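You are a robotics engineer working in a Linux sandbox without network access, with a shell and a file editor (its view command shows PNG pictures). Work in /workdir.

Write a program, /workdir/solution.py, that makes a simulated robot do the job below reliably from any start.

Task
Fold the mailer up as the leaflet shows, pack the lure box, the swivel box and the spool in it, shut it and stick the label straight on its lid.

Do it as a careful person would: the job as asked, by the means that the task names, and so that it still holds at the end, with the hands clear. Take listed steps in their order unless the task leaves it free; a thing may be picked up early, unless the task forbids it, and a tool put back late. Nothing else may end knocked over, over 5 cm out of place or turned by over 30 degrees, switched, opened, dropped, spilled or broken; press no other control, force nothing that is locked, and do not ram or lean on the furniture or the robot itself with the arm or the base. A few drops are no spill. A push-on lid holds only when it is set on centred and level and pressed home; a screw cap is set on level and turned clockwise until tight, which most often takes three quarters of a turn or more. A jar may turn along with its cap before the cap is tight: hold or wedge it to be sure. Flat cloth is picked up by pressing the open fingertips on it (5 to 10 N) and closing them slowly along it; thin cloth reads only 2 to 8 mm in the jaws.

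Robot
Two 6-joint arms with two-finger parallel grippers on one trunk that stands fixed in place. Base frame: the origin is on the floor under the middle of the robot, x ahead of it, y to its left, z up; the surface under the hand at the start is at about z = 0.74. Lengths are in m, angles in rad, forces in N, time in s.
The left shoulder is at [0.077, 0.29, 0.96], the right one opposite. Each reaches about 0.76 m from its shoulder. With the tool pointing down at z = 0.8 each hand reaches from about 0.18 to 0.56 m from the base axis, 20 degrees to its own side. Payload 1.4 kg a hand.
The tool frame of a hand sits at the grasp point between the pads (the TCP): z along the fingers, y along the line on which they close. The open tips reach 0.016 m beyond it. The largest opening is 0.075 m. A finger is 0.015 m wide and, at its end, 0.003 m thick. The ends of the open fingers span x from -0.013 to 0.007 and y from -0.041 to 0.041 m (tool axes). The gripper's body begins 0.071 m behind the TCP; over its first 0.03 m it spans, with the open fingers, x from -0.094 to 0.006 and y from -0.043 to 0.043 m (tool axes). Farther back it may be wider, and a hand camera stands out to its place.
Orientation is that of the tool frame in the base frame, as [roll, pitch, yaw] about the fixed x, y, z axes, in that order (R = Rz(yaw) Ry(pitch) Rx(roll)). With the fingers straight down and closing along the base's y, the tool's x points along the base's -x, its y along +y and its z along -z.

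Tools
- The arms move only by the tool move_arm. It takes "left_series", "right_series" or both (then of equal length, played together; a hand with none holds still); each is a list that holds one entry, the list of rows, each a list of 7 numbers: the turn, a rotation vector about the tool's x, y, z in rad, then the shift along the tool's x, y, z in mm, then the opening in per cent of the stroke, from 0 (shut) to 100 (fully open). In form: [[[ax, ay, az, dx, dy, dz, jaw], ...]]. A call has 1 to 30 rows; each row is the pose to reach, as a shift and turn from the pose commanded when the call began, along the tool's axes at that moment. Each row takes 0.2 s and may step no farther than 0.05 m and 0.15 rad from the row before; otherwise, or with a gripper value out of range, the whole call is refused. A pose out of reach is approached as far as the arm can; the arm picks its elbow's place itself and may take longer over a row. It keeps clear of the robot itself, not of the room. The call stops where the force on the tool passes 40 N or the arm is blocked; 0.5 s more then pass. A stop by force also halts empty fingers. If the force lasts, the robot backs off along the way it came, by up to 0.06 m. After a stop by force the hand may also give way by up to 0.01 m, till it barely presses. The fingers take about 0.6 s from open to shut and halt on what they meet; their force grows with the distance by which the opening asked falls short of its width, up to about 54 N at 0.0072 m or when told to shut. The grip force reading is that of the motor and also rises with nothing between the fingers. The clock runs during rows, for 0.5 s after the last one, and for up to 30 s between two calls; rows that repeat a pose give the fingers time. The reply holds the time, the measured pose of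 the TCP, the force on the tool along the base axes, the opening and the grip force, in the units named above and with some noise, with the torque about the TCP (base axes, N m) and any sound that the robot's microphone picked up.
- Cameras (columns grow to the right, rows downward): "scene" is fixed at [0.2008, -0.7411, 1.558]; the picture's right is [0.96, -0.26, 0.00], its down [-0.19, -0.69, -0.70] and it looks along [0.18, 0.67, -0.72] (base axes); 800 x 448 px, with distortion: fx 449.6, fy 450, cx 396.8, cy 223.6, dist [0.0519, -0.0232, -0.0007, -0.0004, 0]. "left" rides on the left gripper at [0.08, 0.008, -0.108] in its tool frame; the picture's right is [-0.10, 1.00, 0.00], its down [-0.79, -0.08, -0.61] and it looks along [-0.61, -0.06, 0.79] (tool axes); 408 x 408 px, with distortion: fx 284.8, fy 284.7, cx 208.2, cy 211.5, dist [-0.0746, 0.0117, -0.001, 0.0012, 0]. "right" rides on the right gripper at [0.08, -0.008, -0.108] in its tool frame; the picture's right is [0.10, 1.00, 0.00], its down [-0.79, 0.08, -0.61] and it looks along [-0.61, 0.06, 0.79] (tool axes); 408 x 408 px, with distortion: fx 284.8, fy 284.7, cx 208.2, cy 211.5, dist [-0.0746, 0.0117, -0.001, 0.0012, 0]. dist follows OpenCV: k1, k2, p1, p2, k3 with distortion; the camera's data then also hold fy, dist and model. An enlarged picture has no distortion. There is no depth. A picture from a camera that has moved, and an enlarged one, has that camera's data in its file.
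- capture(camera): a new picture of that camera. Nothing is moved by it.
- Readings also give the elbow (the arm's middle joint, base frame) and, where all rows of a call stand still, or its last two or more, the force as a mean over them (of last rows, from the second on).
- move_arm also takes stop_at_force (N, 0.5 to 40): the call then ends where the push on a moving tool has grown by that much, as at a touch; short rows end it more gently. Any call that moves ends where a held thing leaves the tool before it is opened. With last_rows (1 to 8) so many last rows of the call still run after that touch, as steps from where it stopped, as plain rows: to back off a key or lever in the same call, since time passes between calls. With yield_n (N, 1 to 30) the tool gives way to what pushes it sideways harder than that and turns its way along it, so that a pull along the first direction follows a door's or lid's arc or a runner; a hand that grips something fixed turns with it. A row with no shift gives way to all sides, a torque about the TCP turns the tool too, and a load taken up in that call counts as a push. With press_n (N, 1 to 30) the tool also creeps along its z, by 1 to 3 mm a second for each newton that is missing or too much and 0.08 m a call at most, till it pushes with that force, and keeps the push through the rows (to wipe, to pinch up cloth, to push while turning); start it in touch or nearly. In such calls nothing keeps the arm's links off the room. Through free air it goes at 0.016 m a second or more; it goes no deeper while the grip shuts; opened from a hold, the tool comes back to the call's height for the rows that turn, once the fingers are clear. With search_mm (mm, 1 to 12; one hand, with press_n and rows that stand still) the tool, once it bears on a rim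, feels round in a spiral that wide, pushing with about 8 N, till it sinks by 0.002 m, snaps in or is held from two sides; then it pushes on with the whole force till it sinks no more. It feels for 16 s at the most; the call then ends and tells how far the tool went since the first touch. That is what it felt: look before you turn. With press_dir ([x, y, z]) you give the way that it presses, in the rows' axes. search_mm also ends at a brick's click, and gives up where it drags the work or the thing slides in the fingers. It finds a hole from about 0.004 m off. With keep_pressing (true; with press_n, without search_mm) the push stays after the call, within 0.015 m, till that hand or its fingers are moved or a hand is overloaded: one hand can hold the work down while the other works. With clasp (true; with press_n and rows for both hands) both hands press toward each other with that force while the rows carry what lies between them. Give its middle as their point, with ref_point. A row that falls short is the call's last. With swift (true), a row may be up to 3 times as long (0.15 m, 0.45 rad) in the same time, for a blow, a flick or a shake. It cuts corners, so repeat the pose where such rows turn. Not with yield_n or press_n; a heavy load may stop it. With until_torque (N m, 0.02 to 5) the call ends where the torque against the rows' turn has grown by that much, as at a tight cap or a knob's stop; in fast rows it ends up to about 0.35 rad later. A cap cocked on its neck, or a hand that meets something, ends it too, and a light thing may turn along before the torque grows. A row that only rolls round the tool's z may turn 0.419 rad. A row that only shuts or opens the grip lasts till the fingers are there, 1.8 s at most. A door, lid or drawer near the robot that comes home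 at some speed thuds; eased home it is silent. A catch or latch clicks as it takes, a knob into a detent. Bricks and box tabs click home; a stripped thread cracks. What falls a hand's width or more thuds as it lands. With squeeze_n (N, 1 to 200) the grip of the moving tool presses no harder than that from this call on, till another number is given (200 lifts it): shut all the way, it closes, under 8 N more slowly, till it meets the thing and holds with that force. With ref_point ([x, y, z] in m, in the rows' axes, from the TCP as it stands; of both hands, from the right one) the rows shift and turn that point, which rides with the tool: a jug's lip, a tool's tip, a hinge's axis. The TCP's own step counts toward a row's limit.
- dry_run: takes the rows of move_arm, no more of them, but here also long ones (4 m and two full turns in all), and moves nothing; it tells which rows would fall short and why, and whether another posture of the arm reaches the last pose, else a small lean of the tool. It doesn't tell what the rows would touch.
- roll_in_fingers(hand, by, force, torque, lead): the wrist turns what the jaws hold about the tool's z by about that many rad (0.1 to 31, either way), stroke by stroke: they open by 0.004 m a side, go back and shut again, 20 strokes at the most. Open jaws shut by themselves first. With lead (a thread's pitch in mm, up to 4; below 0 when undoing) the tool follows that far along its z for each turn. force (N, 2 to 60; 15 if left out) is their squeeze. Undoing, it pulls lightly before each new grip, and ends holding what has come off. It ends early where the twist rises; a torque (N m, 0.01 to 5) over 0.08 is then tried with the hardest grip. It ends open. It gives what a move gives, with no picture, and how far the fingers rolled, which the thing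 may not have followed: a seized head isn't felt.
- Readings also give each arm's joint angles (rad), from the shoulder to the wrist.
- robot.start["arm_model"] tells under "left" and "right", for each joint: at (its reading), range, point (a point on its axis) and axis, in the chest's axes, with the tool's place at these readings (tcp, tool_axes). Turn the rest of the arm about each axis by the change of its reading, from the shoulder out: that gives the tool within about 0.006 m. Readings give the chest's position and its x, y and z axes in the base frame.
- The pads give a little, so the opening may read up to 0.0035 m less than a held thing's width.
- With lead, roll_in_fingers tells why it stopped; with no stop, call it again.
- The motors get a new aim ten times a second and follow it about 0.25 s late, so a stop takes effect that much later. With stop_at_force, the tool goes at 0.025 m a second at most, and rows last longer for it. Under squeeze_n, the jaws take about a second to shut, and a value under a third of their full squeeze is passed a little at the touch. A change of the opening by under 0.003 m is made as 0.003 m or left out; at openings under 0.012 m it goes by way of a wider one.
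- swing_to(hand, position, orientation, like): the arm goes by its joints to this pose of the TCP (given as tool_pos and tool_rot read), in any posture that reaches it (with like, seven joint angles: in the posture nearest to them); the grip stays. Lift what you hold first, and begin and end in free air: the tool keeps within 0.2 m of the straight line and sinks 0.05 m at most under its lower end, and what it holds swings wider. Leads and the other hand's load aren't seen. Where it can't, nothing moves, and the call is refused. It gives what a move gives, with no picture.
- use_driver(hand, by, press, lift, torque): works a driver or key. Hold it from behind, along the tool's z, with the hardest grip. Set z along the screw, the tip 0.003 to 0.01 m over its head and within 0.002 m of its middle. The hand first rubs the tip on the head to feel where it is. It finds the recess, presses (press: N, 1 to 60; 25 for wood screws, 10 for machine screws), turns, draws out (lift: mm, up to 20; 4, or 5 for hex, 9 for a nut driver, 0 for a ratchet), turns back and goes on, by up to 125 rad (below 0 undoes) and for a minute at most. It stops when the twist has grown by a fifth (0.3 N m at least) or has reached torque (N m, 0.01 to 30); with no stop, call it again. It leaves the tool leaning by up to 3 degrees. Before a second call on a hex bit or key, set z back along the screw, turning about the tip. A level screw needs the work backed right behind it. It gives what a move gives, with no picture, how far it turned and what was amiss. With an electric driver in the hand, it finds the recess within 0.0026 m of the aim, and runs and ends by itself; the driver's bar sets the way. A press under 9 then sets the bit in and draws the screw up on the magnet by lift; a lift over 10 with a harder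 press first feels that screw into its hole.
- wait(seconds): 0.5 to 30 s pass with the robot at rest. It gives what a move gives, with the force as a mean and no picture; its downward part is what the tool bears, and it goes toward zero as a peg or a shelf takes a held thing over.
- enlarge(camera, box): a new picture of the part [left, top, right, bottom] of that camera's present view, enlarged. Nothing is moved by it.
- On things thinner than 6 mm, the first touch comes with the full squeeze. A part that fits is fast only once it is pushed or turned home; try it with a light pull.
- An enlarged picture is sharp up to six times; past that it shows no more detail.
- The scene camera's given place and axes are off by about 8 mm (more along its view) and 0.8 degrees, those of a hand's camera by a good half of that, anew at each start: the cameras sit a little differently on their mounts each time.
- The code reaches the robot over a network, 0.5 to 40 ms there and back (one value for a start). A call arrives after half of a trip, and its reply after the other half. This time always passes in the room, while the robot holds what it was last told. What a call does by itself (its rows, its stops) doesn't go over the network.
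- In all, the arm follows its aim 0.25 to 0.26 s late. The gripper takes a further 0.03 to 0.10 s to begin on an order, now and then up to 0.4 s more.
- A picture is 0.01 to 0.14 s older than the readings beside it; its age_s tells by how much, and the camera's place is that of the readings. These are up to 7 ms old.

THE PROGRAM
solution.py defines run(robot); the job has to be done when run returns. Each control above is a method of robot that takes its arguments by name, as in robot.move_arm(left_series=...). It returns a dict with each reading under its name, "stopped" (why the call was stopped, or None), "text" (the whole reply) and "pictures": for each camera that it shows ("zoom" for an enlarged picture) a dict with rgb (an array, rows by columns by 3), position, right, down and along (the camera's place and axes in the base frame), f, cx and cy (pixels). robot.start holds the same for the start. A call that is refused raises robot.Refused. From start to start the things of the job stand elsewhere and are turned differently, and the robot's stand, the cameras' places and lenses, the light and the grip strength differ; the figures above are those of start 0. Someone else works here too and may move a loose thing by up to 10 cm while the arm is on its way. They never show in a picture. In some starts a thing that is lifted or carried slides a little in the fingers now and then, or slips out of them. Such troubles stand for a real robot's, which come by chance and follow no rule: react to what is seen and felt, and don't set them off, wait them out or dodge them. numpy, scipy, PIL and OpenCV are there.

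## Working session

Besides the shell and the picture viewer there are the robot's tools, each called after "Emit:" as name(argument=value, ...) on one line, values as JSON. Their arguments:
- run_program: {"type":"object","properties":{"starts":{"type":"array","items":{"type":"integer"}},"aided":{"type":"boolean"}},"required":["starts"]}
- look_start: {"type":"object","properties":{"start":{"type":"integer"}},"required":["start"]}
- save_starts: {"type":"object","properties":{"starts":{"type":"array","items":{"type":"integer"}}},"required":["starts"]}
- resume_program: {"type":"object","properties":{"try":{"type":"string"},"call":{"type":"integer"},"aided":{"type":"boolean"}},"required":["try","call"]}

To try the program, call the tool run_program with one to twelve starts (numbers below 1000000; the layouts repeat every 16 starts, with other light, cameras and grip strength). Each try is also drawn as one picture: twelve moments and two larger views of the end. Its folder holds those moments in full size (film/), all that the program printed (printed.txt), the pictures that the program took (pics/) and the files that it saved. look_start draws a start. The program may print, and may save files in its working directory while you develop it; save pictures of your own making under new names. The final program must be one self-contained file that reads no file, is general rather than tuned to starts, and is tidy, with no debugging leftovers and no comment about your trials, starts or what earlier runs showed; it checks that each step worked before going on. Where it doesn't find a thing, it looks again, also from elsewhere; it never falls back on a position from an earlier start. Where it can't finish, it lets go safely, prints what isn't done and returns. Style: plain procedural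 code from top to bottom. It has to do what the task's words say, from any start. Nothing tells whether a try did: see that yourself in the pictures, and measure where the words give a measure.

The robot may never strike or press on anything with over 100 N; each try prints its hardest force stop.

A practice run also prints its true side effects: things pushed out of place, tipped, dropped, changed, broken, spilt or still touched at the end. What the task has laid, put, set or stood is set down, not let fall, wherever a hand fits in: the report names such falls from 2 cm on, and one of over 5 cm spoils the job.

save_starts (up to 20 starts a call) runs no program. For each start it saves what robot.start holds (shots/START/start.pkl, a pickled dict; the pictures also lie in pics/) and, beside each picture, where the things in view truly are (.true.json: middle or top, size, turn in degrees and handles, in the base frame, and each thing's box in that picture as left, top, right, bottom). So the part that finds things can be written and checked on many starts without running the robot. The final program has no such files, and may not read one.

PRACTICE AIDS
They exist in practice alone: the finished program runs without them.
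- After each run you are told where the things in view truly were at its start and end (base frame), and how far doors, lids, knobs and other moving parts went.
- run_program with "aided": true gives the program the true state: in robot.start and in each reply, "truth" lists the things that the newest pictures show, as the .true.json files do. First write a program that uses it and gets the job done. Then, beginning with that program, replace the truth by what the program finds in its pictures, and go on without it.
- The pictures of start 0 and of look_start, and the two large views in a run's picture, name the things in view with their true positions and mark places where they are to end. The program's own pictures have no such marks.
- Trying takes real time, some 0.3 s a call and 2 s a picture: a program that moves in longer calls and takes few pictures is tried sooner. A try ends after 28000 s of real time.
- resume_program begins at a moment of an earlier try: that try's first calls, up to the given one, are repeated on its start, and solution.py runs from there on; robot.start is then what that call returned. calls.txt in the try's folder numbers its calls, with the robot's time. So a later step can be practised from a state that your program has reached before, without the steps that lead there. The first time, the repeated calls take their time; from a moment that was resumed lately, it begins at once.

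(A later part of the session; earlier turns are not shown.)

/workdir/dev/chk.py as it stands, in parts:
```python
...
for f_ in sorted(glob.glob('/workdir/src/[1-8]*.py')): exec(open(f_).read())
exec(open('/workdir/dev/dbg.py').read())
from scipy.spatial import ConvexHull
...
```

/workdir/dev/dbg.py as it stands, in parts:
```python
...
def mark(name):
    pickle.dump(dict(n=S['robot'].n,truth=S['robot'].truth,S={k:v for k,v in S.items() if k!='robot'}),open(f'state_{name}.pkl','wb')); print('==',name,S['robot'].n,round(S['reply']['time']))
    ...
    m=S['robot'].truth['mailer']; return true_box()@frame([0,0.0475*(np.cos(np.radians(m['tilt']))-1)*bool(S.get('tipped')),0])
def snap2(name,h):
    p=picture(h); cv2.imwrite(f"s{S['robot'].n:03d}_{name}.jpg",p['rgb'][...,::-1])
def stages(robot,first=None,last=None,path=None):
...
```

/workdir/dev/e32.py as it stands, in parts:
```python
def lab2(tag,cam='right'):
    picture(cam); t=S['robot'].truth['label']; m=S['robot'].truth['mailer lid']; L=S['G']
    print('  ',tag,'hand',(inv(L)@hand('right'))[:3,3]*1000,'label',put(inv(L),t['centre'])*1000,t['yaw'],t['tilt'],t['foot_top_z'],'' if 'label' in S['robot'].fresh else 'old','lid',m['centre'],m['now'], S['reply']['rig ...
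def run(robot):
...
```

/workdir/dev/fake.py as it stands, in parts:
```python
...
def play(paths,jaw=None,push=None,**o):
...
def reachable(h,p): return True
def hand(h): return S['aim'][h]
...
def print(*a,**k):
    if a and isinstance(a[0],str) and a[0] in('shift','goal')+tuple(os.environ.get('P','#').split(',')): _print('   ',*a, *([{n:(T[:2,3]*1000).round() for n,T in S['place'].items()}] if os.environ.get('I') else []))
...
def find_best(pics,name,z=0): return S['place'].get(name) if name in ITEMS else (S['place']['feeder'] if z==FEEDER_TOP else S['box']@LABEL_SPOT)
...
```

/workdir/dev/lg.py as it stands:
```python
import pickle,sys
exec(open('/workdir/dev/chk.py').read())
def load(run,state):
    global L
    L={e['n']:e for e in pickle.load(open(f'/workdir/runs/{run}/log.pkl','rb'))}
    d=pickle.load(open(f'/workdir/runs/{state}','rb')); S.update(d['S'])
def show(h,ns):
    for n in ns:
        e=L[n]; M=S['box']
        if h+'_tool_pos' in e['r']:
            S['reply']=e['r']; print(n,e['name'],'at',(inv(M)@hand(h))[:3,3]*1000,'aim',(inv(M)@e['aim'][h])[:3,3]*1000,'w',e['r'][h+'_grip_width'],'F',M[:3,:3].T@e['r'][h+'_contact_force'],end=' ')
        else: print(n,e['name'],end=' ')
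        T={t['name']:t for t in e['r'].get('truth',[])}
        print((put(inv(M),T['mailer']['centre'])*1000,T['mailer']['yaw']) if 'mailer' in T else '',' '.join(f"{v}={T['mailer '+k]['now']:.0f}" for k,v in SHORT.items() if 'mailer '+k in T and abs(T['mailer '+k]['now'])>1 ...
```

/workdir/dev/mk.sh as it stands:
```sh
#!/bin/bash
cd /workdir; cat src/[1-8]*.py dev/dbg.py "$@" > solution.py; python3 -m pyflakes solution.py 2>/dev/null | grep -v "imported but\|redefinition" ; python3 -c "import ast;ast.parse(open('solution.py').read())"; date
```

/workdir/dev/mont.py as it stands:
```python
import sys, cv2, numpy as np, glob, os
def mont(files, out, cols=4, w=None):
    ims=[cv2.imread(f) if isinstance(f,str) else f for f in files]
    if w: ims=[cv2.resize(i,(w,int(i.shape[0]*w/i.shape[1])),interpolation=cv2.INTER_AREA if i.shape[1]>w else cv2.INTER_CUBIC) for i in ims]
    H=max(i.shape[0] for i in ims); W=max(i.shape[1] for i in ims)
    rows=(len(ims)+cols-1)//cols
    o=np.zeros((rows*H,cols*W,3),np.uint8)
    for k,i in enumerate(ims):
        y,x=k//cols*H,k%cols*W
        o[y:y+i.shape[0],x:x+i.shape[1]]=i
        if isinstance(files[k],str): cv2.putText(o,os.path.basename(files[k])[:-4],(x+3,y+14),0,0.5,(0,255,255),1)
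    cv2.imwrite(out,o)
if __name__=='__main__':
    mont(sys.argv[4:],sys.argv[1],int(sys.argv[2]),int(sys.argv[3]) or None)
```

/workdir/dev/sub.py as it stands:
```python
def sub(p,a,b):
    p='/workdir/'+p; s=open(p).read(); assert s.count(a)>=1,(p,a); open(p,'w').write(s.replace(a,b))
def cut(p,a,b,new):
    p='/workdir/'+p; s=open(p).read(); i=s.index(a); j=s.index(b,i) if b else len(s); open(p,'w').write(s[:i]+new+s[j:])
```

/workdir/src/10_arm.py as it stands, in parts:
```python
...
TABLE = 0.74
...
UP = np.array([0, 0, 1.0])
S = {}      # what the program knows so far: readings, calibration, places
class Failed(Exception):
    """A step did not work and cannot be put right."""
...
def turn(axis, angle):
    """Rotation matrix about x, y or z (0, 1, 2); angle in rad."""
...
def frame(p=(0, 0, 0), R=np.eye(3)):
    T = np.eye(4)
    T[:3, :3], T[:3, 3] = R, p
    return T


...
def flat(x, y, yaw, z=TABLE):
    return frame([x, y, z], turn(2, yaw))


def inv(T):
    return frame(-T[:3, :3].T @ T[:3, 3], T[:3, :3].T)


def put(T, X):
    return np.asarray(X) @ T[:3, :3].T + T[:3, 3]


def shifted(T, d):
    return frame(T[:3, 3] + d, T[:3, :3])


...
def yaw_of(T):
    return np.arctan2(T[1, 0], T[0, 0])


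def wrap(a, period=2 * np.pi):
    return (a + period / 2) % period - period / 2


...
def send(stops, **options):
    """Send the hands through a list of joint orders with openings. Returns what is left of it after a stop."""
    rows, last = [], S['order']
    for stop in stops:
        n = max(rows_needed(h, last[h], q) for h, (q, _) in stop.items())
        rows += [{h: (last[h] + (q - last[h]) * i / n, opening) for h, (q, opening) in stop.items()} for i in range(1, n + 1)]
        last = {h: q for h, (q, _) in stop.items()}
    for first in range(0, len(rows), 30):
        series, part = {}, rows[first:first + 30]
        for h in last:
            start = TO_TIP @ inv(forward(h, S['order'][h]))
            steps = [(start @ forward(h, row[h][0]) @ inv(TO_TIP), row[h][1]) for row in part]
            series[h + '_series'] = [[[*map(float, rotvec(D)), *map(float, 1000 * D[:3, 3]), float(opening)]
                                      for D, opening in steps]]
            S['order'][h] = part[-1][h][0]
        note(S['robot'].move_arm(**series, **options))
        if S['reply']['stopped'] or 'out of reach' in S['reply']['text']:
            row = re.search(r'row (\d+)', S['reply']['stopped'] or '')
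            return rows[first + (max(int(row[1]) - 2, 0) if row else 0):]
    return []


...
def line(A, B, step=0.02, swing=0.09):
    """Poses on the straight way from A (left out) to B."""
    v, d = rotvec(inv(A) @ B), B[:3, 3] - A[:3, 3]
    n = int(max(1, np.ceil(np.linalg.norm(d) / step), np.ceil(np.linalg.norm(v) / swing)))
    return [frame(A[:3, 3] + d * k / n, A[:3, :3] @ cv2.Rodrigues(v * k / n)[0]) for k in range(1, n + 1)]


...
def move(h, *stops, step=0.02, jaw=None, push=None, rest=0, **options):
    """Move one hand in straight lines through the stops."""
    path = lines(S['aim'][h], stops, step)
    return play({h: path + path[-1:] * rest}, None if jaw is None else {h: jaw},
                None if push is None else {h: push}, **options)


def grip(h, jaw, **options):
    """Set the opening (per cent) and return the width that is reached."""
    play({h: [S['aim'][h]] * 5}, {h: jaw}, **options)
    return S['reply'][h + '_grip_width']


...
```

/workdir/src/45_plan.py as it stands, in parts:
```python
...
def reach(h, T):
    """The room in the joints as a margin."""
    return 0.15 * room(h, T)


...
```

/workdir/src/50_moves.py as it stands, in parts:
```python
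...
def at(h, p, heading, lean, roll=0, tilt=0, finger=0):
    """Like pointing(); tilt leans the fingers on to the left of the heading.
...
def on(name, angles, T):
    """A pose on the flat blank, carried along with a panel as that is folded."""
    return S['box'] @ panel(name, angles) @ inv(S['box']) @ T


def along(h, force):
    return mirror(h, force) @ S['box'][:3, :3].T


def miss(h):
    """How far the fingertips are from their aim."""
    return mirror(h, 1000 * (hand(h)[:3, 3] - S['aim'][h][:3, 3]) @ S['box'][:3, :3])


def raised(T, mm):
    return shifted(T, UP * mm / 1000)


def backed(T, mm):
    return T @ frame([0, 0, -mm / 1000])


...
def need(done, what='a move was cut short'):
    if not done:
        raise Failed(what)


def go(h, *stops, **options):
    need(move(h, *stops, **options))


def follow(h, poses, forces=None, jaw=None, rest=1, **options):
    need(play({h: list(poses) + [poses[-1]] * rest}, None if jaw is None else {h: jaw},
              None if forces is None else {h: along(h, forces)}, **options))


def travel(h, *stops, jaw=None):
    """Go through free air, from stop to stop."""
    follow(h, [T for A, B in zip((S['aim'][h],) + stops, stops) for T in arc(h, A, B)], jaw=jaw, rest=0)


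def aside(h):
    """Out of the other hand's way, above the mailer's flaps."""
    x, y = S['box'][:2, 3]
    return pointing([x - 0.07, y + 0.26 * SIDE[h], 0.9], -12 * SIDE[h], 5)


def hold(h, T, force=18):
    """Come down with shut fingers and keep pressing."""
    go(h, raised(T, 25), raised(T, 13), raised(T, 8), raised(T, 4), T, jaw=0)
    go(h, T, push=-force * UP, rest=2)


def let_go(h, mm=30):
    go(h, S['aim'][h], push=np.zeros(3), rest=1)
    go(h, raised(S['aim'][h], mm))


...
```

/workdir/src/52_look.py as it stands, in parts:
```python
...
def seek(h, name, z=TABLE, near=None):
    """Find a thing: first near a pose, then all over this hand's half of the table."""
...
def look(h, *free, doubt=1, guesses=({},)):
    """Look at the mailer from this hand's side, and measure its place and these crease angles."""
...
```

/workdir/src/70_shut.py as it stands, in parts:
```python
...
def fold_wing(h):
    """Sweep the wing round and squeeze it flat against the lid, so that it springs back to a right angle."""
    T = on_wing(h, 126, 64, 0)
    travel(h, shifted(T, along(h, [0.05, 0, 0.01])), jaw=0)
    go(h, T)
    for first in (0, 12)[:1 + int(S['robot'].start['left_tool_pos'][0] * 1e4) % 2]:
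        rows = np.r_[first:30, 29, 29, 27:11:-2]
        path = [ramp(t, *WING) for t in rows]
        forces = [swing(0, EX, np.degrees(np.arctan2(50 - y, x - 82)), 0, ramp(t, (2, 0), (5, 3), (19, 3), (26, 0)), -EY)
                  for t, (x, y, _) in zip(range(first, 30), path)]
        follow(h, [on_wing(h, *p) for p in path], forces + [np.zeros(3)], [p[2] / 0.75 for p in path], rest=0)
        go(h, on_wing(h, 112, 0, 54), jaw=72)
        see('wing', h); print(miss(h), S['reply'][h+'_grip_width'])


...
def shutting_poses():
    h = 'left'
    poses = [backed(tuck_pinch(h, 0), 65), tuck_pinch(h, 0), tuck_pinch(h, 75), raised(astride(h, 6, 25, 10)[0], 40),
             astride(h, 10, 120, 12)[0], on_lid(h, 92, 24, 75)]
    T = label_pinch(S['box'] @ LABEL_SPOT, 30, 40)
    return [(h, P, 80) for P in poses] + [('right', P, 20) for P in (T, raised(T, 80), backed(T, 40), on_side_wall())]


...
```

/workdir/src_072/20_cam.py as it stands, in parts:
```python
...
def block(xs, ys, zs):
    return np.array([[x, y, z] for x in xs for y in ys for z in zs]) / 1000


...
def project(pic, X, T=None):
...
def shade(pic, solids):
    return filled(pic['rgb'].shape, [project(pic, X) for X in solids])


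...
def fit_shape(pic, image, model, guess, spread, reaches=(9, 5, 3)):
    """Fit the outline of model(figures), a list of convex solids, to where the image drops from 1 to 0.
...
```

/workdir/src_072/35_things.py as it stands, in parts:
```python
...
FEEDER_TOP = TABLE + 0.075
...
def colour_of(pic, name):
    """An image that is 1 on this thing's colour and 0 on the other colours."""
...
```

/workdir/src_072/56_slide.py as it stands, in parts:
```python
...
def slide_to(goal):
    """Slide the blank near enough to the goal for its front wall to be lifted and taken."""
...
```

View /workdir/v/a.png

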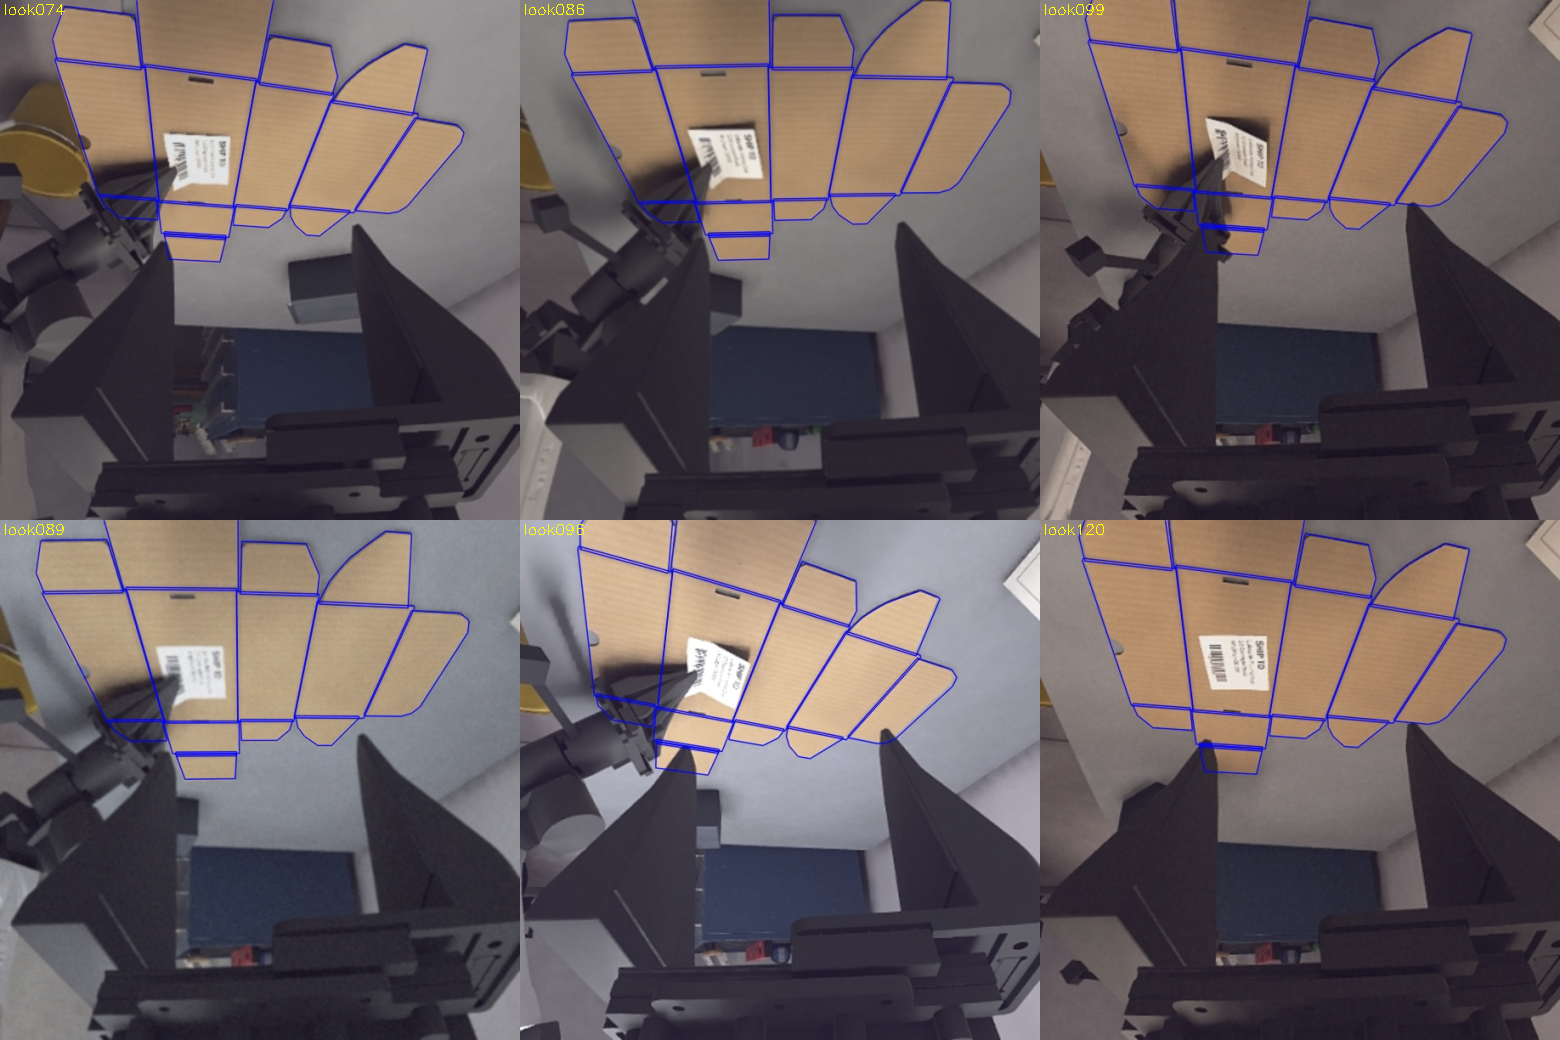

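```bash
cd /workdir && cat > /tmp/l2.py <<'E'
exec(open('/workdir/dev/lg.py').read())
for k,ns in ((4,range(92,108)),(2,range(80,95)),(14,range(97,111)),(9,range(85,110))):
    load(f'073_start{k}',f'073_start{k}/state_D.pkl'); print('start',k); M=S['box']
    for n in ns:
        e=L[n]; r=e['r']
        if 'left_tool_pos' not in r or e['name']!='move_arm': continue
        S['reply']=r; T={t['name']:t for t in r.get('truth',[])}
        print(n,'L',(inv(M)@hand('left'))[:3,3]*1000,'R',(inv(M)@hand('right'))[:3,3]*1000,'aim',(inv(M)@e['aim']['right'])[:3,3]*1000,'w',r['right_grip_width'],
          *( (put(inv(M)@S['C'],T['label']['centre'])*1000,T['label']['yaw'],T['label']['tilt'],T['label']['foot_top_z']) if 'label' in T else ()), T['mailer']['centre'][:2] if 'mailer' in T else '')
E
python3 /tmp/l2.py | sed 's/  */ /g'
```

```text
start 4
92 L [-154.2 52.5 215.8] R [ 11.5 -32.3 27.7] aim [ 12.8 -33.2 24. ] w 0.0003 [ 12.4 -12.6 25. ] -76.0 29 [0.748, 0.783] [0.473, -0.014]
93 L [-154.1 52.4 215.8] R [ 9.1 -24.5 25.9] aim [ 6.9 -28.2 24. ] w 0.0003 [ 6. -5.7 25. ] -73.0 30 [0.747, 0.782] [0.473, -0.014]
94 L [-154. 52.4 215.9] R [ 6. -22.6 13.8] aim [ 6.9 -28.2 10. ] w 0.0003 [ 2.4 -3.7 14. ] -72.0 24 [0.743, 0.766] [0.476, -0.013]
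95 L [-154.5 55. 216.2] R [ 5.9 -22.4 13.8] aim [ 6.9 -28.2 10. ] w 0.0003 [ 2.4 -3.7 15. ] -72.0 25 [0.743, 0.766] [0.476, -0.013]
97 L [-154.2 55.9 216. ] R [ 6.7 -26. 26.2] aim [ 6.9 -28.2 24. ] w 0.0003 [ 3.5 -7.1 24. ] -72.0 31 [0.746, 0.782] [0.476, -0.013]
98 L [ 3.6 7. 49.3] R [ 7.3 -28.2 24.8] aim [ 6.9 -28.2 24. ] w 0.0003 [ 4. -9.3 23. ] -72.0 32 [0.744, 0.781] [0.476, -0.013]
99 L [11.3 12.1 7.8] R [ 7.5 -28.6 24.1] aim [ 6.9 -28.2 24. ] w 0.0003 [ 2.8 -10. 17. ] -72.0 24 [0.743, 0.771] [0.476, -0.013]
100 L [10.1 11.5 4.8] R [ 7.5 -28.6 24.1] aim [ 6.9 -28.2 24. ] w 0.0003 [ 2.8 -10. 17. ] -72.0 23 [0.743, 0.771] [0.476, -0.013]
101 L [10.1 11.5 4.7] R [ 12.2 -18.4 12. ] aim [ 11.7 -18.8 14.9] w 0.0143 [ 4.8 -6.4 22. ] -54.0 42 [0.743, 0.78] [0.476, -0.013]
102 L [10.4 11.8 4.7] R [ 11.2 -56.4 17. ] aim [ 11.7 -56.8 14.9] w 0.0143 [ 9.3 -35.6 10. ] -71.0 12 [0.743, 0.758] [0.476, -0.013]
103 L [10.4 11.9 4.7] R [ 16. -65.2 95.7] aim [ 16.5 -70.4 88.8] w 0.0143 [ 15. -56.8 69. ] -61.0 56 [0.775, 0.843] [0.476, -0.013]
104 L [10.5 11.9 4.7] R [ 232.2 -128.9 159.2] aim [ 232.7 -135.5 160. ] w 0.0143 [ 240.8 -125.8 138. ] 14.0 93 [0.835, 0.921] [0.476, -0.013]
105 L [12.4 13.4 9.5] R [ 233.9 -135.2 159.6] aim [ 232.7 -135.5 160. ] w 0.0143 [ 241.2 -132.1 138. ] 13.0 91 [0.835, 0.921] [0.476, -0.013]
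106 L [11. 12.1 19.1] R [ 233.9 -135.2 159.6] aim [ 232.7 -135.5 160. ] w 0.0143 [ 241.2 -132.1 138. ] 13.0 91 [0.835, 0.921] [0.476, -0.013]
107 L [39.1 22.8 13. ] R [ 234.2 -134.8 159.8] aim [ 232.7 -135.5 160. ] w 0.0143 [ 241.5 -131.2 138. ] 13.0 90 [0.835, 0.922] [0.476, -0.013]
start 2
80 L [-170.3 -1.4 215. ] R [ 14.1 -35.9 24.6] aim [ 11.8 -36.5 24. ] w 0.0002 [ 12.5 -12.8 22. ] -87.0 3 [0.754, 0.77] [0.443, -0.074]
81 L [-170.3 -1.3 215.1] R [ 4.8 -34.6 26.2] aim [ 9.9 -34.6 24. ] w 0.0002 [ 3.3 -11.7 23. ] -89.0 4 [0.754, 0.771] [0.446, -0.066]
82 L [-170.3 -1.2 215.1] R [ 8.7 -29.6 14.9] aim [ 9.9 -34.6 10. ] w 0.0002 [ 8.7 -5.1 13. ] -91.0 3 [0.746, 0.76] [0.452, -0.072]
83 L [-168.8 7.1 214.8] R [ 8.6 -29.5 14.9] aim [ 9.9 -34.6 10. ] w 0.0002 [ 8.7 -5.1 13. ] -91.0 3 [0.746, 0.76] [0.452, -0.072]
85 L [-169. 6.7 214.9] R [ 12. -33.5 24.8] aim [ 9.9 -34.6 24. ] w 0.0002 [12.1 -8.8 21. ] -92.0 3 [0.754, 0.769] [0.447, -0.075]
86 L [ 6.8 7.9 49.6] R [ 13.1 -35.1 22.7] aim [ 9.9 -34.6 24. ] w 0.0002 [ 13.3 -10.7 20. ] -92.0 3 [0.752, 0.767] [0.445, -0.076]
87 L [14.5 9.1 11.6] R [ 16.4 -38. 16.6] aim [ 9.9 -34.6 24. ] w 0.0002 [ 16.7 -14.4 13. ] -92.0 3 [0.745, 0.761] [0.442, -0.079]
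88 L [13.3 7.2 7.4] R [ 17.3 -39.2 14.3] aim [ 9.9 -34.6 24. ] w 0.0002 [ 17.8 -15.3 11. ] -92.0 2 [0.743, 0.759] [0.44, -0.08]
89 L [12.9 7. 6.3] R [ 4.3 -28.4 13.9] aim [ 7. -28.8 15.7] w 0.0143 [ 18. -17.3 13. ] -92.0 0 [0.743, 0.763] [0.439, -0.08]
90 L [13. 7. 6.3] R [ 7.7 -53.7 19.7] aim [ 7. -66.8 15.7] w 0.0143 [ 18. -17.3 4. ] -92.0 0 [0.743, 0.745] [0.439, -0.08]
93 L [14.3 6.1 6.6] R [ 7.6 -53.2 20.6] aim [ 7. -66.8 15.7] w 0.0143 [ 18. -17.3 4. ] -92.0 0 [0.743, 0.745] [0.439, -0.08]
start 14
97 L [-174.8 8.7 215.3] R [ 7.4 -20.9 26.7] aim [ 8. -19.5 24. ] w 0.0002 [ 4.1 1.3 24. ] -92.0 29 [0.747, 0.78] [0.458, -0.13]
98 L [-174.7 8.8 215.3] R [ 5. -34.6 20.9] aim [ 5. -28.7 24. ] w 0.0002 [ 2.2 -11.9 18. ] -92.0 28 [0.743, 0.773] [0.458, -0.13]
99 L [-174.5 8.9 215.3] R [ 2.4 -25. 12. ] aim [ 5. -28.7 10. ] w 0.0002 [ 0.3 -1. 13. ] -93.0 24 [0.743, 0.763] [0.46, -0.13]
100 L [-172.4 2. 215.3] R [ 2.3 -24.9 12. ] aim [ 5. -28.7 10. ] w 0.0002 [ 0.3 -1. 13. ] -93.0 25 [0.743, 0.764] [0.46, -0.13]
102 L [ 8.9 11.7 58.5] R [ 2.3 -24.5 12. ] aim [ 5. -28.7 10. ] w 0.0002 [ 0.3 -1. 14. ] -93.0 26 [0.743, 0.764] [0.46, -0.13]
103 L [ 9.8 11.4 7.2] R [ 2.3 -24.4 12. ] aim [ 5. -28.7 10. ] w 0.0002 [ 0.2 1. 10. ] -93.0 7 [0.743, 0.757] [0.46, -0.13]
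104 L [ 7.5 11.2 1.9] R [ 2.3 -24.3 11.6] aim [ 5. -28.7 10. ] w 0.0002 [ 0.2 1. 10. ] -94.0 2 [0.743, 0.757] [0.46, -0.13]
105 L [ 7.5 10.9 1.4] R [ 1.9 -17.5 23.3] aim [ 5.1 -24.7 15.7] w 0.0143 [-0.8 0.9 13. ] -94.0 0 [0.743, 0.763] [0.46, -0.13]
106 L [ 7.5 10.9 1.4] R [ 7.4 -50.2 14.1] aim [ 5.1 -62.7 15.7] w 0.0143 [-0.7 -1.1 4. ] -94.0 0 [0.743, 0.746] [0.46, -0.13]
109 L [ 8.1 10.3 1.3] R [ 7.6 -49.9 14.6] aim [ 5.1 -62.7 15.7] w 0.0143 [ 0.2 -0. 4. ] -94.0 0 [0.743, 0.746] [0.46, -0.13]
start 9
85 L [-282.7 -11.5 161.4] R [ -3.5 -17.8 111.8] aim [ -1.7 -14.7 115. ] w 0.0002 [ -9.6 -3.5 101. ] -73.0 27 [0.821, 0.861] [0.502, -0.012]
86 L [-282.7 -11.5 161.4] R [ -2.7 -16.4 16.9] aim [ -1.7 -14.7 24. ] w 0.0002 [-8.6 1.4 14. ] -77.0 12 [0.743, 0.764] [0.502, -0.012]
87 L [-282.7 -11.5 161.5] R [ -4.2 -12.4 9.1] aim [ -1.7 -14.7 10. ] w 0.0002 [-9.8 5.8 10. ] -77.0 0 [0.743, 0.756] [0.502, -0.012]
88 L [-173.7 60.2 217.3] R [ -4.1 -12.1 9.2] aim [ -1.7 -14.7 10. ] w 0.0002 [-9.8 5.8 10. ] -77.0 0 [0.743, 0.756] [0.503, -0.012]
90 L [-173.6 60.3 217.4] R [ -3.9 -14.5 24.7] aim [ -1.7 -14.7 24. ] w 0.0002 [-9.2 3.6 23. ] -77.0 3 [0.755, 0.771] [0.5, -0.013]
91 L [-173.5 60.2 217.4] R [ 5.3 -15.8 21.1] aim [ 4.3 -14.8 24. ] w 0.0002 [-1.6 1. 20. ] -77.0 2 [0.752, 0.767] [0.5, -0.021]
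92 L [-173.3 60.3 217.4] R [ 5.3 -13.2 9.2] aim [ 4.3 -14.8 10. ] w 0.0002 [-1.7 5.1 10. ] -78.0 0 [0.743, 0.756] [0.503, -0.02]
93 L [-171.1 56.3 215.1] R [ 5.3 -12.9 9.2] aim [ 4.3 -14.8 10. ] w 0.0002 [-1.7 5.1 10. ] -78.0 0 [0.743, 0.756] [0.504, -0.02]
95 L [-170.2 56.6 216. ] R [ 4.9 -13.1 27.4] aim [ 4.3 -14.8 24. ] w 0.0002 [-0.9 3.9 26. ] -78.0 3 [0.758, 0.774] [0.503, -0.02]
96 L [-170.2 56.6 216.1] R [ 8.1 -14. 25.9] aim [ 9.6 -13.7 24. ] w 0.0002 [ 1. 3.5 24. ] -77.0 3 [0.756, 0.772] [0.502, -0.023]
97 L [-170.1 56.4 216.1] R [ 8.3 -13.4 8.9] aim [ 9.6 -13.7 10. ] w 0.0002 [ 2.2 4.3 10. ] -77.0 0 [0.743, 0.756] [0.503, -0.024]
98 L [-161.6 57.2 215.3] R [ 8.3 -13.3 8.9] aim [ 9.6 -13.7 10. ] w 0.0002 [ 2.2 4.3 10. ] -77.0 0 [0.743, 0.756] [0.504, -0.024]
100 L [-162.1 57.5 214.8] R [ 9.2 -14.3 25. ] aim [ 9.6 -13.7 24. ] w 0.0002 [ 2. 3.3 24. ] -77.0 3 [0.756, 0.771] [0.503, -0.024]
101 L [ 4.3 5.8 50.8] R [ 9.4 -15.4 23.6] aim [ 9.6 -13.7 24. ] w 0.0002 [ 2.8 2.1 22. ] -78.0 3 [0.755, 0.77] [0.501, -0.025]
102 L [14. 6.6 13.7] R [ 14.5 -19.7 15.2] aim [ 9.6 -13.7 24. ] w 0.0002 [ 9. -2.2 14. ] -78.0 2 [0.746, 0.762] [0.498, -0.032]
103 L [12.6 3.2 7.2] R [ 15.1 -23.2 10.5] aim [ 9.6 -13.7 24. ] w 0.0002 [ 9.2 -6.3 10. ] -78.0 0 [0.743, 0.758] [0.495, -0.033]
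104 L [12.8 3.1 6.9] R [15.1 -8. 15.1] aim [ 15.4 -10.3 15.7] w 0.0143 [ 7.2 -5.9 14. ] -78.0 0 [0.743, 0.765] [0.495, -0.033]
105 L [13. 3. 6.9] R [ 14.7 -49.1 17.2] aim [ 15.4 -48.3 15.7] w 0.0143 [10.2 -6.5 4. ] -78.0 0 [0.743, 0.745] [0.495, -0.033]
106 L [13. 3. 6.9] R [ 16.6 -59.6 95.4] aim [ 19.2 -64.4 87. ] w 0.0143 [10.2 -6.5 4. ] -78.0 0 [0.743, 0.745] [0.495, -0.033]
107 L [13. 3. 6.9] R [ 241.7 -107.5 168.1] aim [ 241.2 -119.7 160. ] w 0.0143 [10.2 -6.5 4. ] -78.0 0 [0.743, 0.745] [0.495, -0.033]
108 L [15.7 5.7 13.1] R [ 241.8 -116.5 168.7] aim [ 241.2 -119.7 160. ] w 0.0143 [10.2 -6.5 4. ] -78.0 0 [0.743, 0.745] [0.495, -0.033]
109 L [16.2 6.8 25. ] R [ 241.8 -116.5 168.8] aim [ 241.2 -119.7 160. ] w 0.0143 [10.2 -6.5 4. ] -78.0 0 [0.743, 0.745] [0.495, -0.033]
```

```bash
cd /workdir && cat > src/75_label.py <<'E'


# ---------------------------------------------------------------- the label
# It bends along two lines that part it into three strips. The fingers hold the near strip, which stands out from the feeder.

LID = 75        # the height of the shut mailer (mm)
LABEL_SPOT = frame([0.012, 0, LID / 1000])
STRIP = block((-38, 38), (0, 22), (0, 0.1))


def label_bend(L, dip):
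    """The frame on the near bend of a label that lies at L, with the near strip raised by this angle."""
    return L @ frame([0, -0.011, 0], turn(0, -np.radians(dip)))


def label_pinch(L, across, dip, gap=6):
    """The right hand's pose with its fingers over and under the near strip, their tips `gap` mm short of the bend."""
    R = turn(2, np.radians(90 + across)) @ turn(1, -np.pi / 2) @ turn(2, -np.pi / 2) @ np.diag([-1.0, 1, -1])
    return label_bend(L, dip) @ frame([0, -gap / 1000, 0], R)


def choose_pinch(L):
    """The angles of a pinch that the right hand reaches both at the feeder and on the lid."""
    def ways(angles):
        T, laid = label_pinch(L, *angles), label_pinch(S['box'] @ LABEL_SPOT, *angles)
        return [raised(backed(T, 40), 40), backed(T, 28), T, raised(T, 90), raised(laid, 70), laid, backed(laid, 40)]

    def merit(angles):
        return min(0.025, *(reach('right', T) for T in ways(angles))) - 0.0002 * (abs(angles[0] - 12) + 1.5 * angles[1])

    ranked = sorted([*product((-8, 2, 12, 22), (35, 45, 55)), (32, 55)], key=merit, reverse=True)
    return next((angles for angles in ranked[:7] if reachable('right', ways(angles))), ranked[0])


def twist_off(L, T):
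    """Raise the right end of the pinched label so that it comes off its backing. False if it holds on."""
    h = 'right'

    def twisted(angle, mm=0):
        return raised(frame(T[:3, 3], L[:3, :3] @ turn(1, -np.radians(angle)) @ L[:3, :3].T @ T[:3, :3]), mm)

    for most in (11, 16, 21):
        for a in np.linspace(3, most, 5):
            follow(h, [twisted(a)] * 2, [0, 0, 2.5], rest=0); print('   tw', round(a), miss(h), S['reply'][h + '_grip_width'], 100 * L[:3, :3].T @ S['reply'][h + '_wrist_torque'], S['robot'].truth['label']['tilt'], S['robot'].truth.get('label feeder', {}).get('tilt'))
        follow(h, [twisted(most, 12), twisted(most, 12), twisted(most / 2, 14), twisted(0, 15)], [[0, 0, 0]], rest=2)
        print('  twisted', miss(h)); snap2('twisted', h)
        if miss(h)[2] > -7:
            go(h, twisted(0, 30), rest=1)
            if miss(h)[2] > -9:
                return True
    return False


def take_label():
    """Pinch the label's free strip and twist it off the feeder. Returns the angles of the pinch."""
    h, gap = 'right', 6
    for _ in range(5):
        L = S['place']['feeder'] = seek(h, 'label', FEEDER_TOP, S['place']['feeder'])
        angles = choose_pinch(L)
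        T = label_pinch(L, *angles, gap)
        travel(h, raised(backed(T, 40), 40), jaw=46)
        go(h, backed(T, 28), rest=1)
        go(h, T, step=0.01, rest=1)
        width = grip(h, 0)
        print('  label', angles, gap, width, miss(h)); snap2('pinch', h)
        if width < 0.001 and twist_off(L, frame(hand(h)[:3, 3], T[:3, :3])):
            go(h, raised(T, 90))
            return angles
        gap += 3 if width >= 0.001 else -2
        go(h, T, push=np.zeros(3), jaw=46, rest=3)
        go(h, backed(T, 30), raised(backed(T, 40), 60))
    raise Failed('the label did not come off the feeder')


def held_label(pic, angles):
    """The frame of the label's near bend as the right hand holds it, or None if it is not seen there."""
    image = cv2.morphologyEx(colour_of(pic, 'label'), cv2.MORPH_CLOSE, np.ones((7, 7)))
    evidence = (2 * image - 1) * (pic['hidden'] == 0)
    meant = hand('right') @ inv(label_pinch(np.eye(4), *angles)) @ label_bend(np.eye(4), angles[1])

    def bend(v):
        return meant @ frame(v[:3], turn(2, v[3]))

    def strips(v):
        middle = bend(v) @ frame(R=turn(0, v[4]))
        return [put(bend(v), STRIP - [0, 0.022, 0]), put(middle, STRIP), put(middle @ frame([0, 0.022, 0], turn(0, v[5])), STRIP)]

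    guesses = product((-0.005, 0, 0.005), (-0.005, 0, 0.005), (0,), (-0.1, 0, 0.1), (-0.2, 0.2, 0.6, 1), (-0.3, 0.1, 0.5))
    guess = max(guesses, key=lambda v: evidence[shade(pic, strips(v)) > 0].sum())
    v, share = fit_shape(pic, image, strips, guess, [0.004, 0.004, 0.001, 0.1, 0.3, 0.3], (4, 3, 2))
    print('  held label', v[:3] * 1000, np.degrees(v[3:]), round(share, 2)); draw('held', pic, strips(v))
    return bend(v) if share > 0.6 else None


def laid_label():
    """Where the label lies on the lid, in the mailer's frame, or None."""
    look('left')
    T = find_best([S['picture']], 'label', TABLE + LID / 1000)
    print('  label at', None if T is None else ((inv(S['box']) @ T)[:3, 3] * 1000, np.degrees(wrap(yaw_of(inv(S['box']) @ T), np.pi))))
    return None if T is None else inv(S['box']) @ T


def on_label(x, y, lean):
    return at('left', [x - 1000 * LABEL_SPOT[0, 3], y, LID], 175, lean)


def lay_label(angles):
    """Bring the label down straight on the lid; the left hand pins it there while the right one draws its fingers away."""
    h = 'right'
    T = label_pinch(S['box'] @ LABEL_SPOT, *angles)
    travel(h, raised(T, 85))
    go(h, raised(T, 45), rest=1)
    for _ in range(3):
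        look('left')
        bend = held_label(S['picture'], angles)
        if bend is not None:
            break
    need(bend is not None, 'the label is not in the fingers')
    T = label_bend(S['box'] @ LABEL_SPOT, angles[1]) @ inv(bend) @ hand(h)
    move(h, raised(T, 38), raised(T, 22), step=0.008)
    move(h, T, step=0.004, rest=1)
    move(h, T, push=-2 * UP, rest=2); print('  laid', miss(h))
    mark('D')
    travel('left', raised(on_label(4, 8, 40), 50), jaw=0)
    hold('left', on_label(4, 8, 40), 8)
    T = shifted(T, 0.007 * T[:3, 1] * np.sign(T[2, 1]))
    play({h: [T] * 5}, {h: 19}, {h: np.zeros((1, 3))})
    move(h, shifted(T, along(h, [0, -0.034, 0.004])), step=0.004)
    move(h, shifted(T, along(h, [0.02, -0.04, 0.06])))
    travel(h, aside(h))
    let_go('left', 12)


def stick_label():
    h = 'left'
    travel(h, aside(h))
    angles = take_label()
    mark('L')
    lay_label(angles)
    for y, x in product((22, 0, -22), (-24, 0, 24)):
        T = on_label(x, y, 25)
        way = line(S['aim'][h], raised(T, 10)) + [raised(T, 4), T]
        follow(h, way + [T, T, T, raised(T, 4), raised(T, 10)], [0 * UP] * len(way) + [-8 * UP] * 3 + [0 * UP], rest=0)
    go(h, raised(S['aim'][h], 50))
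    L = laid_label()
    need(L is not None and abs(wrap(yaw_of(L), np.pi)) < 0.1, 'the label is not straight on the lid')
E
python3 - <<'E'
exec(open('dev/sub.py').read())
sub('src/70_shut.py',"label_pinch(S['box'] @ LABEL_SPOT, 30, 40)","label_pinch(S['box'] @ LABEL_SPOT, 14, 40)")
sub('dev/dbg.py',"def snap2(name,h):","""def draw(name,pic,solids):
    if not hasattr(S['robot'],'n'): return
    im=cv2.resize(pic['rgb'],None,fx=3,fy=3)[...,::-1].copy()
    for X in solids: cv2.polylines(im,[cv2.convexHull(np.int32(8*(3*project(pic,X)+1)))],True,(255,0,0),1,cv2.LINE_AA,3)
    u=np.clip(np.int32(3*project(pic,np.vstack(solids)).mean(0)),200,1020); cv2.imwrite(f"s{S['robot'].n:03d}_{name}.jpg",im[u[1]-200:u[1]+200,u[0]-200:u[0]+200])
def snap2(name,h):""")
E
cat > /tmp/l3.py <<'E'
exec(open('/workdir/dev/lg.py').read())
import os; os.chdir('/tmp')
class Rb: n=0
for k,n,angles in ((2,74,(12,35)),(4,86,(12,45)),(4,91,(12,45)),(6,99,(32,55)),(9,89,(12,35)),(14,96,(12,35)),(14,101,(12,35))):
    load(f'073_start{k}',f'073_start{k}/state_D.pkl'); S['robot']=Rb; Rb.n=k*10+n%10
    pic,_,st,_=pickle.load(open(f'/workdir/runs/073_start{k}/look{n:03d}.pkl','rb'))
    m=max(i for i in L if i<=n and 'right_tool_pos' in L[i]['r']); S['reply']=L[m]['r']
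    T={t['name']:t for t in L[n]['r']['truth']}
    import time; t=time.time(); B=held_label(pic,angles)
    if B is not None: print(k,'yaw',np.degrees(yaw_of(inv(S['C'])@B)),'true',T['label']['yaw'],'tilt',T['label']['tilt'],'slope',np.degrees(B[2,0]),round(time.time()-t,2))
E
head -20 dev/chk.py | cut -c1-200; python3 /tmp/l3.py; python3 dev/mont.py v/a.png 4 400 /tmp/s0*_held.jpg /tmp/s1*_held.jpg
```

```text
# offline clearance tool: exec after src files
import glob
for f_ in sorted(glob.glob('/workdir/src/[1-8]*.py')): exec(open(f_).read())
exec(open('/workdir/dev/dbg.py').read())
from scipy.spatial import ConvexHull
S['offset']={h:np.zeros(6) for h in HANDS}
S['box']=flat(0.42,0.02,-np.pi/2)
def rect(x0,x1,y0,y1): return [(x0,y0),(x1,y0),(x1,y1),(x0,y1)]
POLY={'floor':rect(-93.2,93.2,-47.5,47.5),'front':rect(-89.8,89.8,-120.5,-47.5),'back':rect(-89.8,89.8,47.5,120.5),'lid':rect(-82,82,120.5,212.4),
 'tuck':[(-77.4,212.4),(77.4,212.4),(77.4,262),(60,280),(-60,280),(-77.4,262)]}
ear=[(89.8,51),(133.2,53),(133.2,102.5),(108.6,117.3),(89.8,118.7)]
for s in (-1,1):
    for n,p in (('back ear',ear),('front ear',[(x,-y) for x,y in ear]),('outer',rect(93.2,166.4,-49,49)),('top',rect(166.4,173.1,-44.7,44.7)),('inner',[(173.1,-44.7),(244.2,-41.7),(244.2,41.7),(173.1,
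      ('wing',[(82,122),(92.1,124.6),(113.9,133.3),(138.2,153.7),(146,163),(146,183.5),(82,206.3)])): POLY[(n,s)]=[(s*x,y) for x,y in p]
def _pts(p):
    p=np.array(p,float); e=[a+(b-a)*t for a,b in zip(p,np.roll(p,-1,0)) for t in np.arange(0,1,2/np.linalg.norm(b-a))]
    g=np.mgrid[p[:,0].min():p[:,0].max():4,p[:,1].min():p[:,1].max():4].reshape(2,-1).T; E=ConvexHull(p).equations
    return np.c_[(q:=np.vstack([e,g[(g@E[:,:2].T+E[:,2]).max(1)<0]])),np.full(len(q),1.5)]/1000
PTS={k:_pts(p) for k,p in POLY.items()}
def box_(x0,x1,y0,y1,z0,z1): return [(x,y,z) for x in(x0,x1) for y in(y0,y1) for z in(z0,z1)]
  held label [-9.8  2.1 10.7] [ 4.7 32.5 -1.5] 0.91
2 yaw -82.14467598294048 true -82.0 tilt 3 slope -3.201342829476553 0.11
  held label [-4.5  4.   3.4] [ 6.5 51.3 -3.9] 0.91
4 yaw -71.41231872122738 true -70.0 tilt 9 slope -4.951147095342041 0.1
  held label [-1.   5.5  2.3] [ 5.4 65.  -0.3] 0.88
4 yaw -77.40743537420869 true -76.0 tilt 24 slope -4.4427327563344665 0.11
  held label [ 4.7 12.3  0.2] [ 6.3 82.8 -2.7] 0.83
6 yaw -79.73062219947687 true -78.0 tilt 30 slope -5.601099981863024 0.1
  held label [-3.1 -0.6  0.3] [ 0.1 36.7 -2.8] 0.91
9 yaw -77.32381036171144 true -77.0 tilt 0 slope 0.1215728267855398 0.1
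  held label [0.1 6.8 0.2] [ 2.  57.8 -1.6] 0.81
14 yaw -92.80203811609942 true -92.0 tilt 24 slope -1.3645046401479628 0.09
  held label [-0.8  6.7  4.7] [ 2.  57.7 -0.2] 0.85
14 yaw -94.20380980505398 true -93.0 tilt 25 slope -1.4950420002571503 0.1
```

View /workdir/v/a.png

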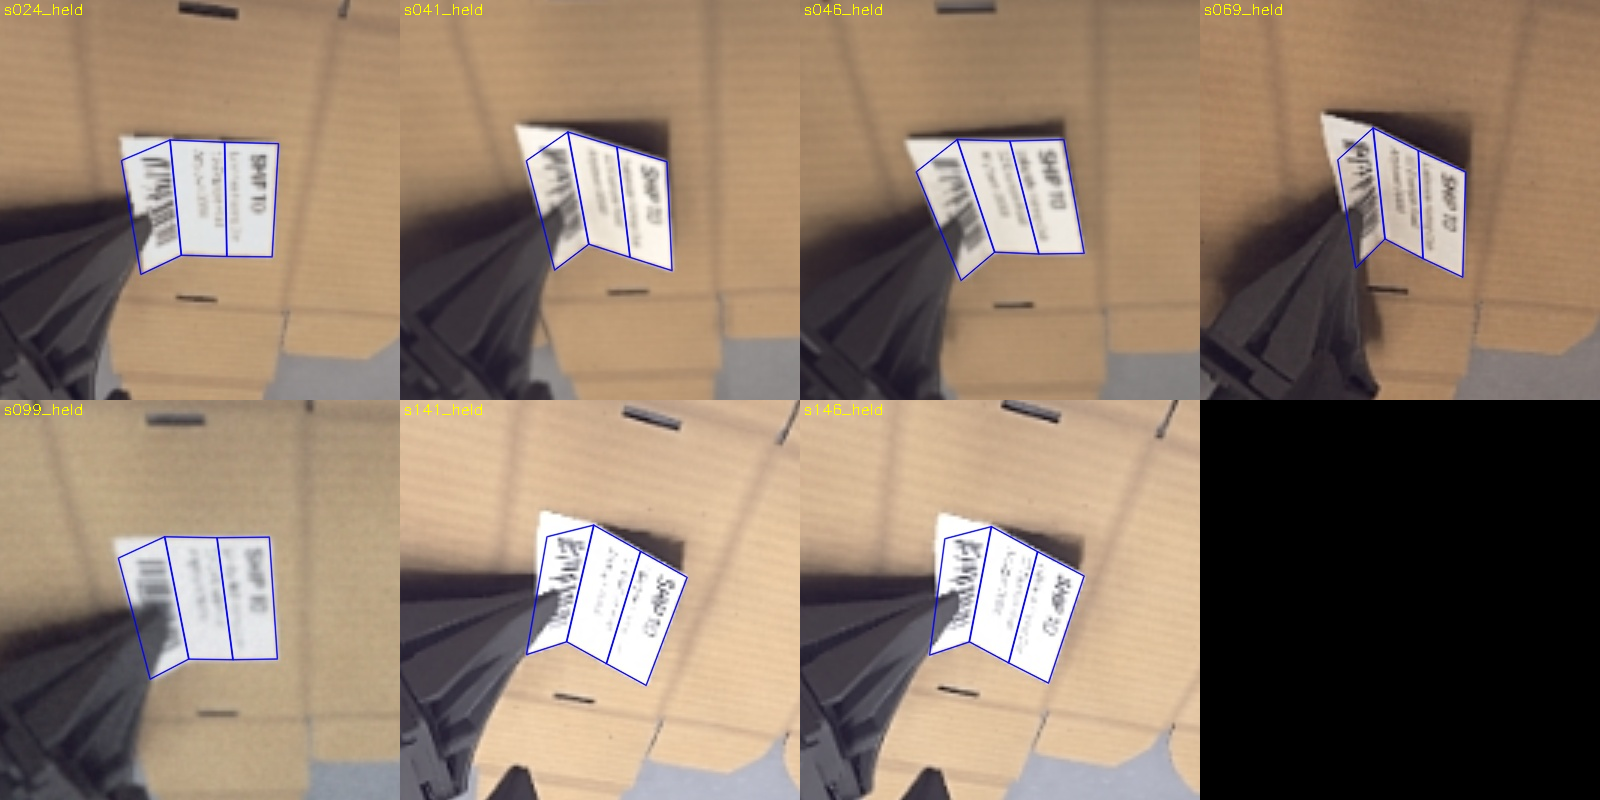

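```bash
cd /workdir && python3 - <<'E'
exec(open('dev/sub.py').read())
p='src/75_label.py'
s=open(p).read()
a=s.index("    def bend(v):"); b=s.index("def laid_label")
s=s[:a]+'''    def bend(v):
        return meant @ flat(*v[:3], 0)

    def parts(v):
        strip = block((-38, 38), (-22, 0), (0,))
        strip[0] = turn(0, v[4]) @ strip[0]
        return [put(bend(v), strip), put(bend(v) @ frame(R=turn(0, v[3])), block((-38, 38), (0, 44), (0,)))]

    guesses = product((-0.005, 0, 0.005), (-0.005, 0, 0.005), (-0.1, 0, 0.1), np.arange(-0.2, 1.7, 0.2), (0.5,))
    guess = max(guesses, key=lambda v: evidence[shade(pic, parts(v)) > 0].sum())
    v, share = fit_shape(pic, image, parts, guess, [0.004, 0.004, 0.1, 0.3, 0.3], (5, 3, 3))
    print('  held label', v[:2] * 1000, np.degrees(v[2:]), round(share, 2)); draw('held', pic, parts(v))
    return bend(v) if share > 0.6 else None


'''+s[b:]
s=s.replace("STRIP = block((-38, 38), (0, 22), (0, 0.1))\n","")
s=s.replace("# It bends along two lines that part it into three strips. The fingers hold the near strip, which stands out from the feeder.","# Its near strip stands out from the feeder. The fingers hold that strip, bent up against the rest.")
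s=s.replace("The frame on the near bend of a label","The frame on the bend of a label").replace("the label's near bend as","the label's bend as")
open(p,'w').write(s)
E
rm /tmp/s*_held.jpg; python3 /tmp/l3.py; python3 dev/mont.py v/a.png 4 300 /tmp/s0*_held.jpg /tmp/s1*_held.jpg
cat > dev/e42.py <<'E'
LID=3; LABEL_SPOT=frame([0.012,0,0.003])
def fold_up():
    slide_to(S['station'])
def run(robot):
    global pack,fold_wings,shut_lid,front_poses,folding_poses
    pack=fold_wings=shut_lid=lambda *a:None
    def fp():
        T = label_pinch(S['box'] @ LABEL_SPOT, 14, 40)
        return [('right', P, 20) for P in (T, raised(T, 80), backed(T, 40), shifted(T,along('right',[0,-.04,0])))]+[('left',at('left',[-8,12,3],175,40),0)]
    front_poses=folding_poses=fp
    stages(robot)
E
dev/mk.sh dev/e42.py
```

```text
  held label [ 3.1 10. ] [ 2.8 32.5 32.1] 1.0
2 yaw -83.70577051274763 true -82.0 tilt 3 slope -2.165068365640626 0.1
  held label [-0.   6.2] [ 5.6 48.6 46.9] 1.0
4 yaw -72.06657008869027 true -70.0 tilt 9 slope -4.3329457699673295 0.08
  held label [2.  7.1] [ 4.7 64.3 51.5] 1.0
4 yaw -77.93023859090242 true -76.0 tilt 24 slope -3.94652738507789 0.08
  held label [ 4.2 11.4] [ 6.1 80.9 67.9] 1.0
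6 yaw -79.89043275283422 true -78.0 tilt 30 slope -5.387533264063895 0.08
  held label [-2.5 -0.2] [-0.3 35.3 31.2] 1.0
9 yaw -77.6577614864194 true -77.0 tilt 0 slope 0.35574561808097854 0.07
  held label [0.3 6.8] [ 1.7 57.2 38.5] 1.0
14 yaw -93.09415368281614 true -92.0 tilt 24 slope -1.1656457527724786 0.08
  held label [ 6.  11.5] [ 0.6 57.  38.7] 1.0
14 yaw -95.3751927522961 true -93.0 tilt 25 slope -0.6974176701870031 0.08
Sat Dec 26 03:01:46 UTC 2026
```

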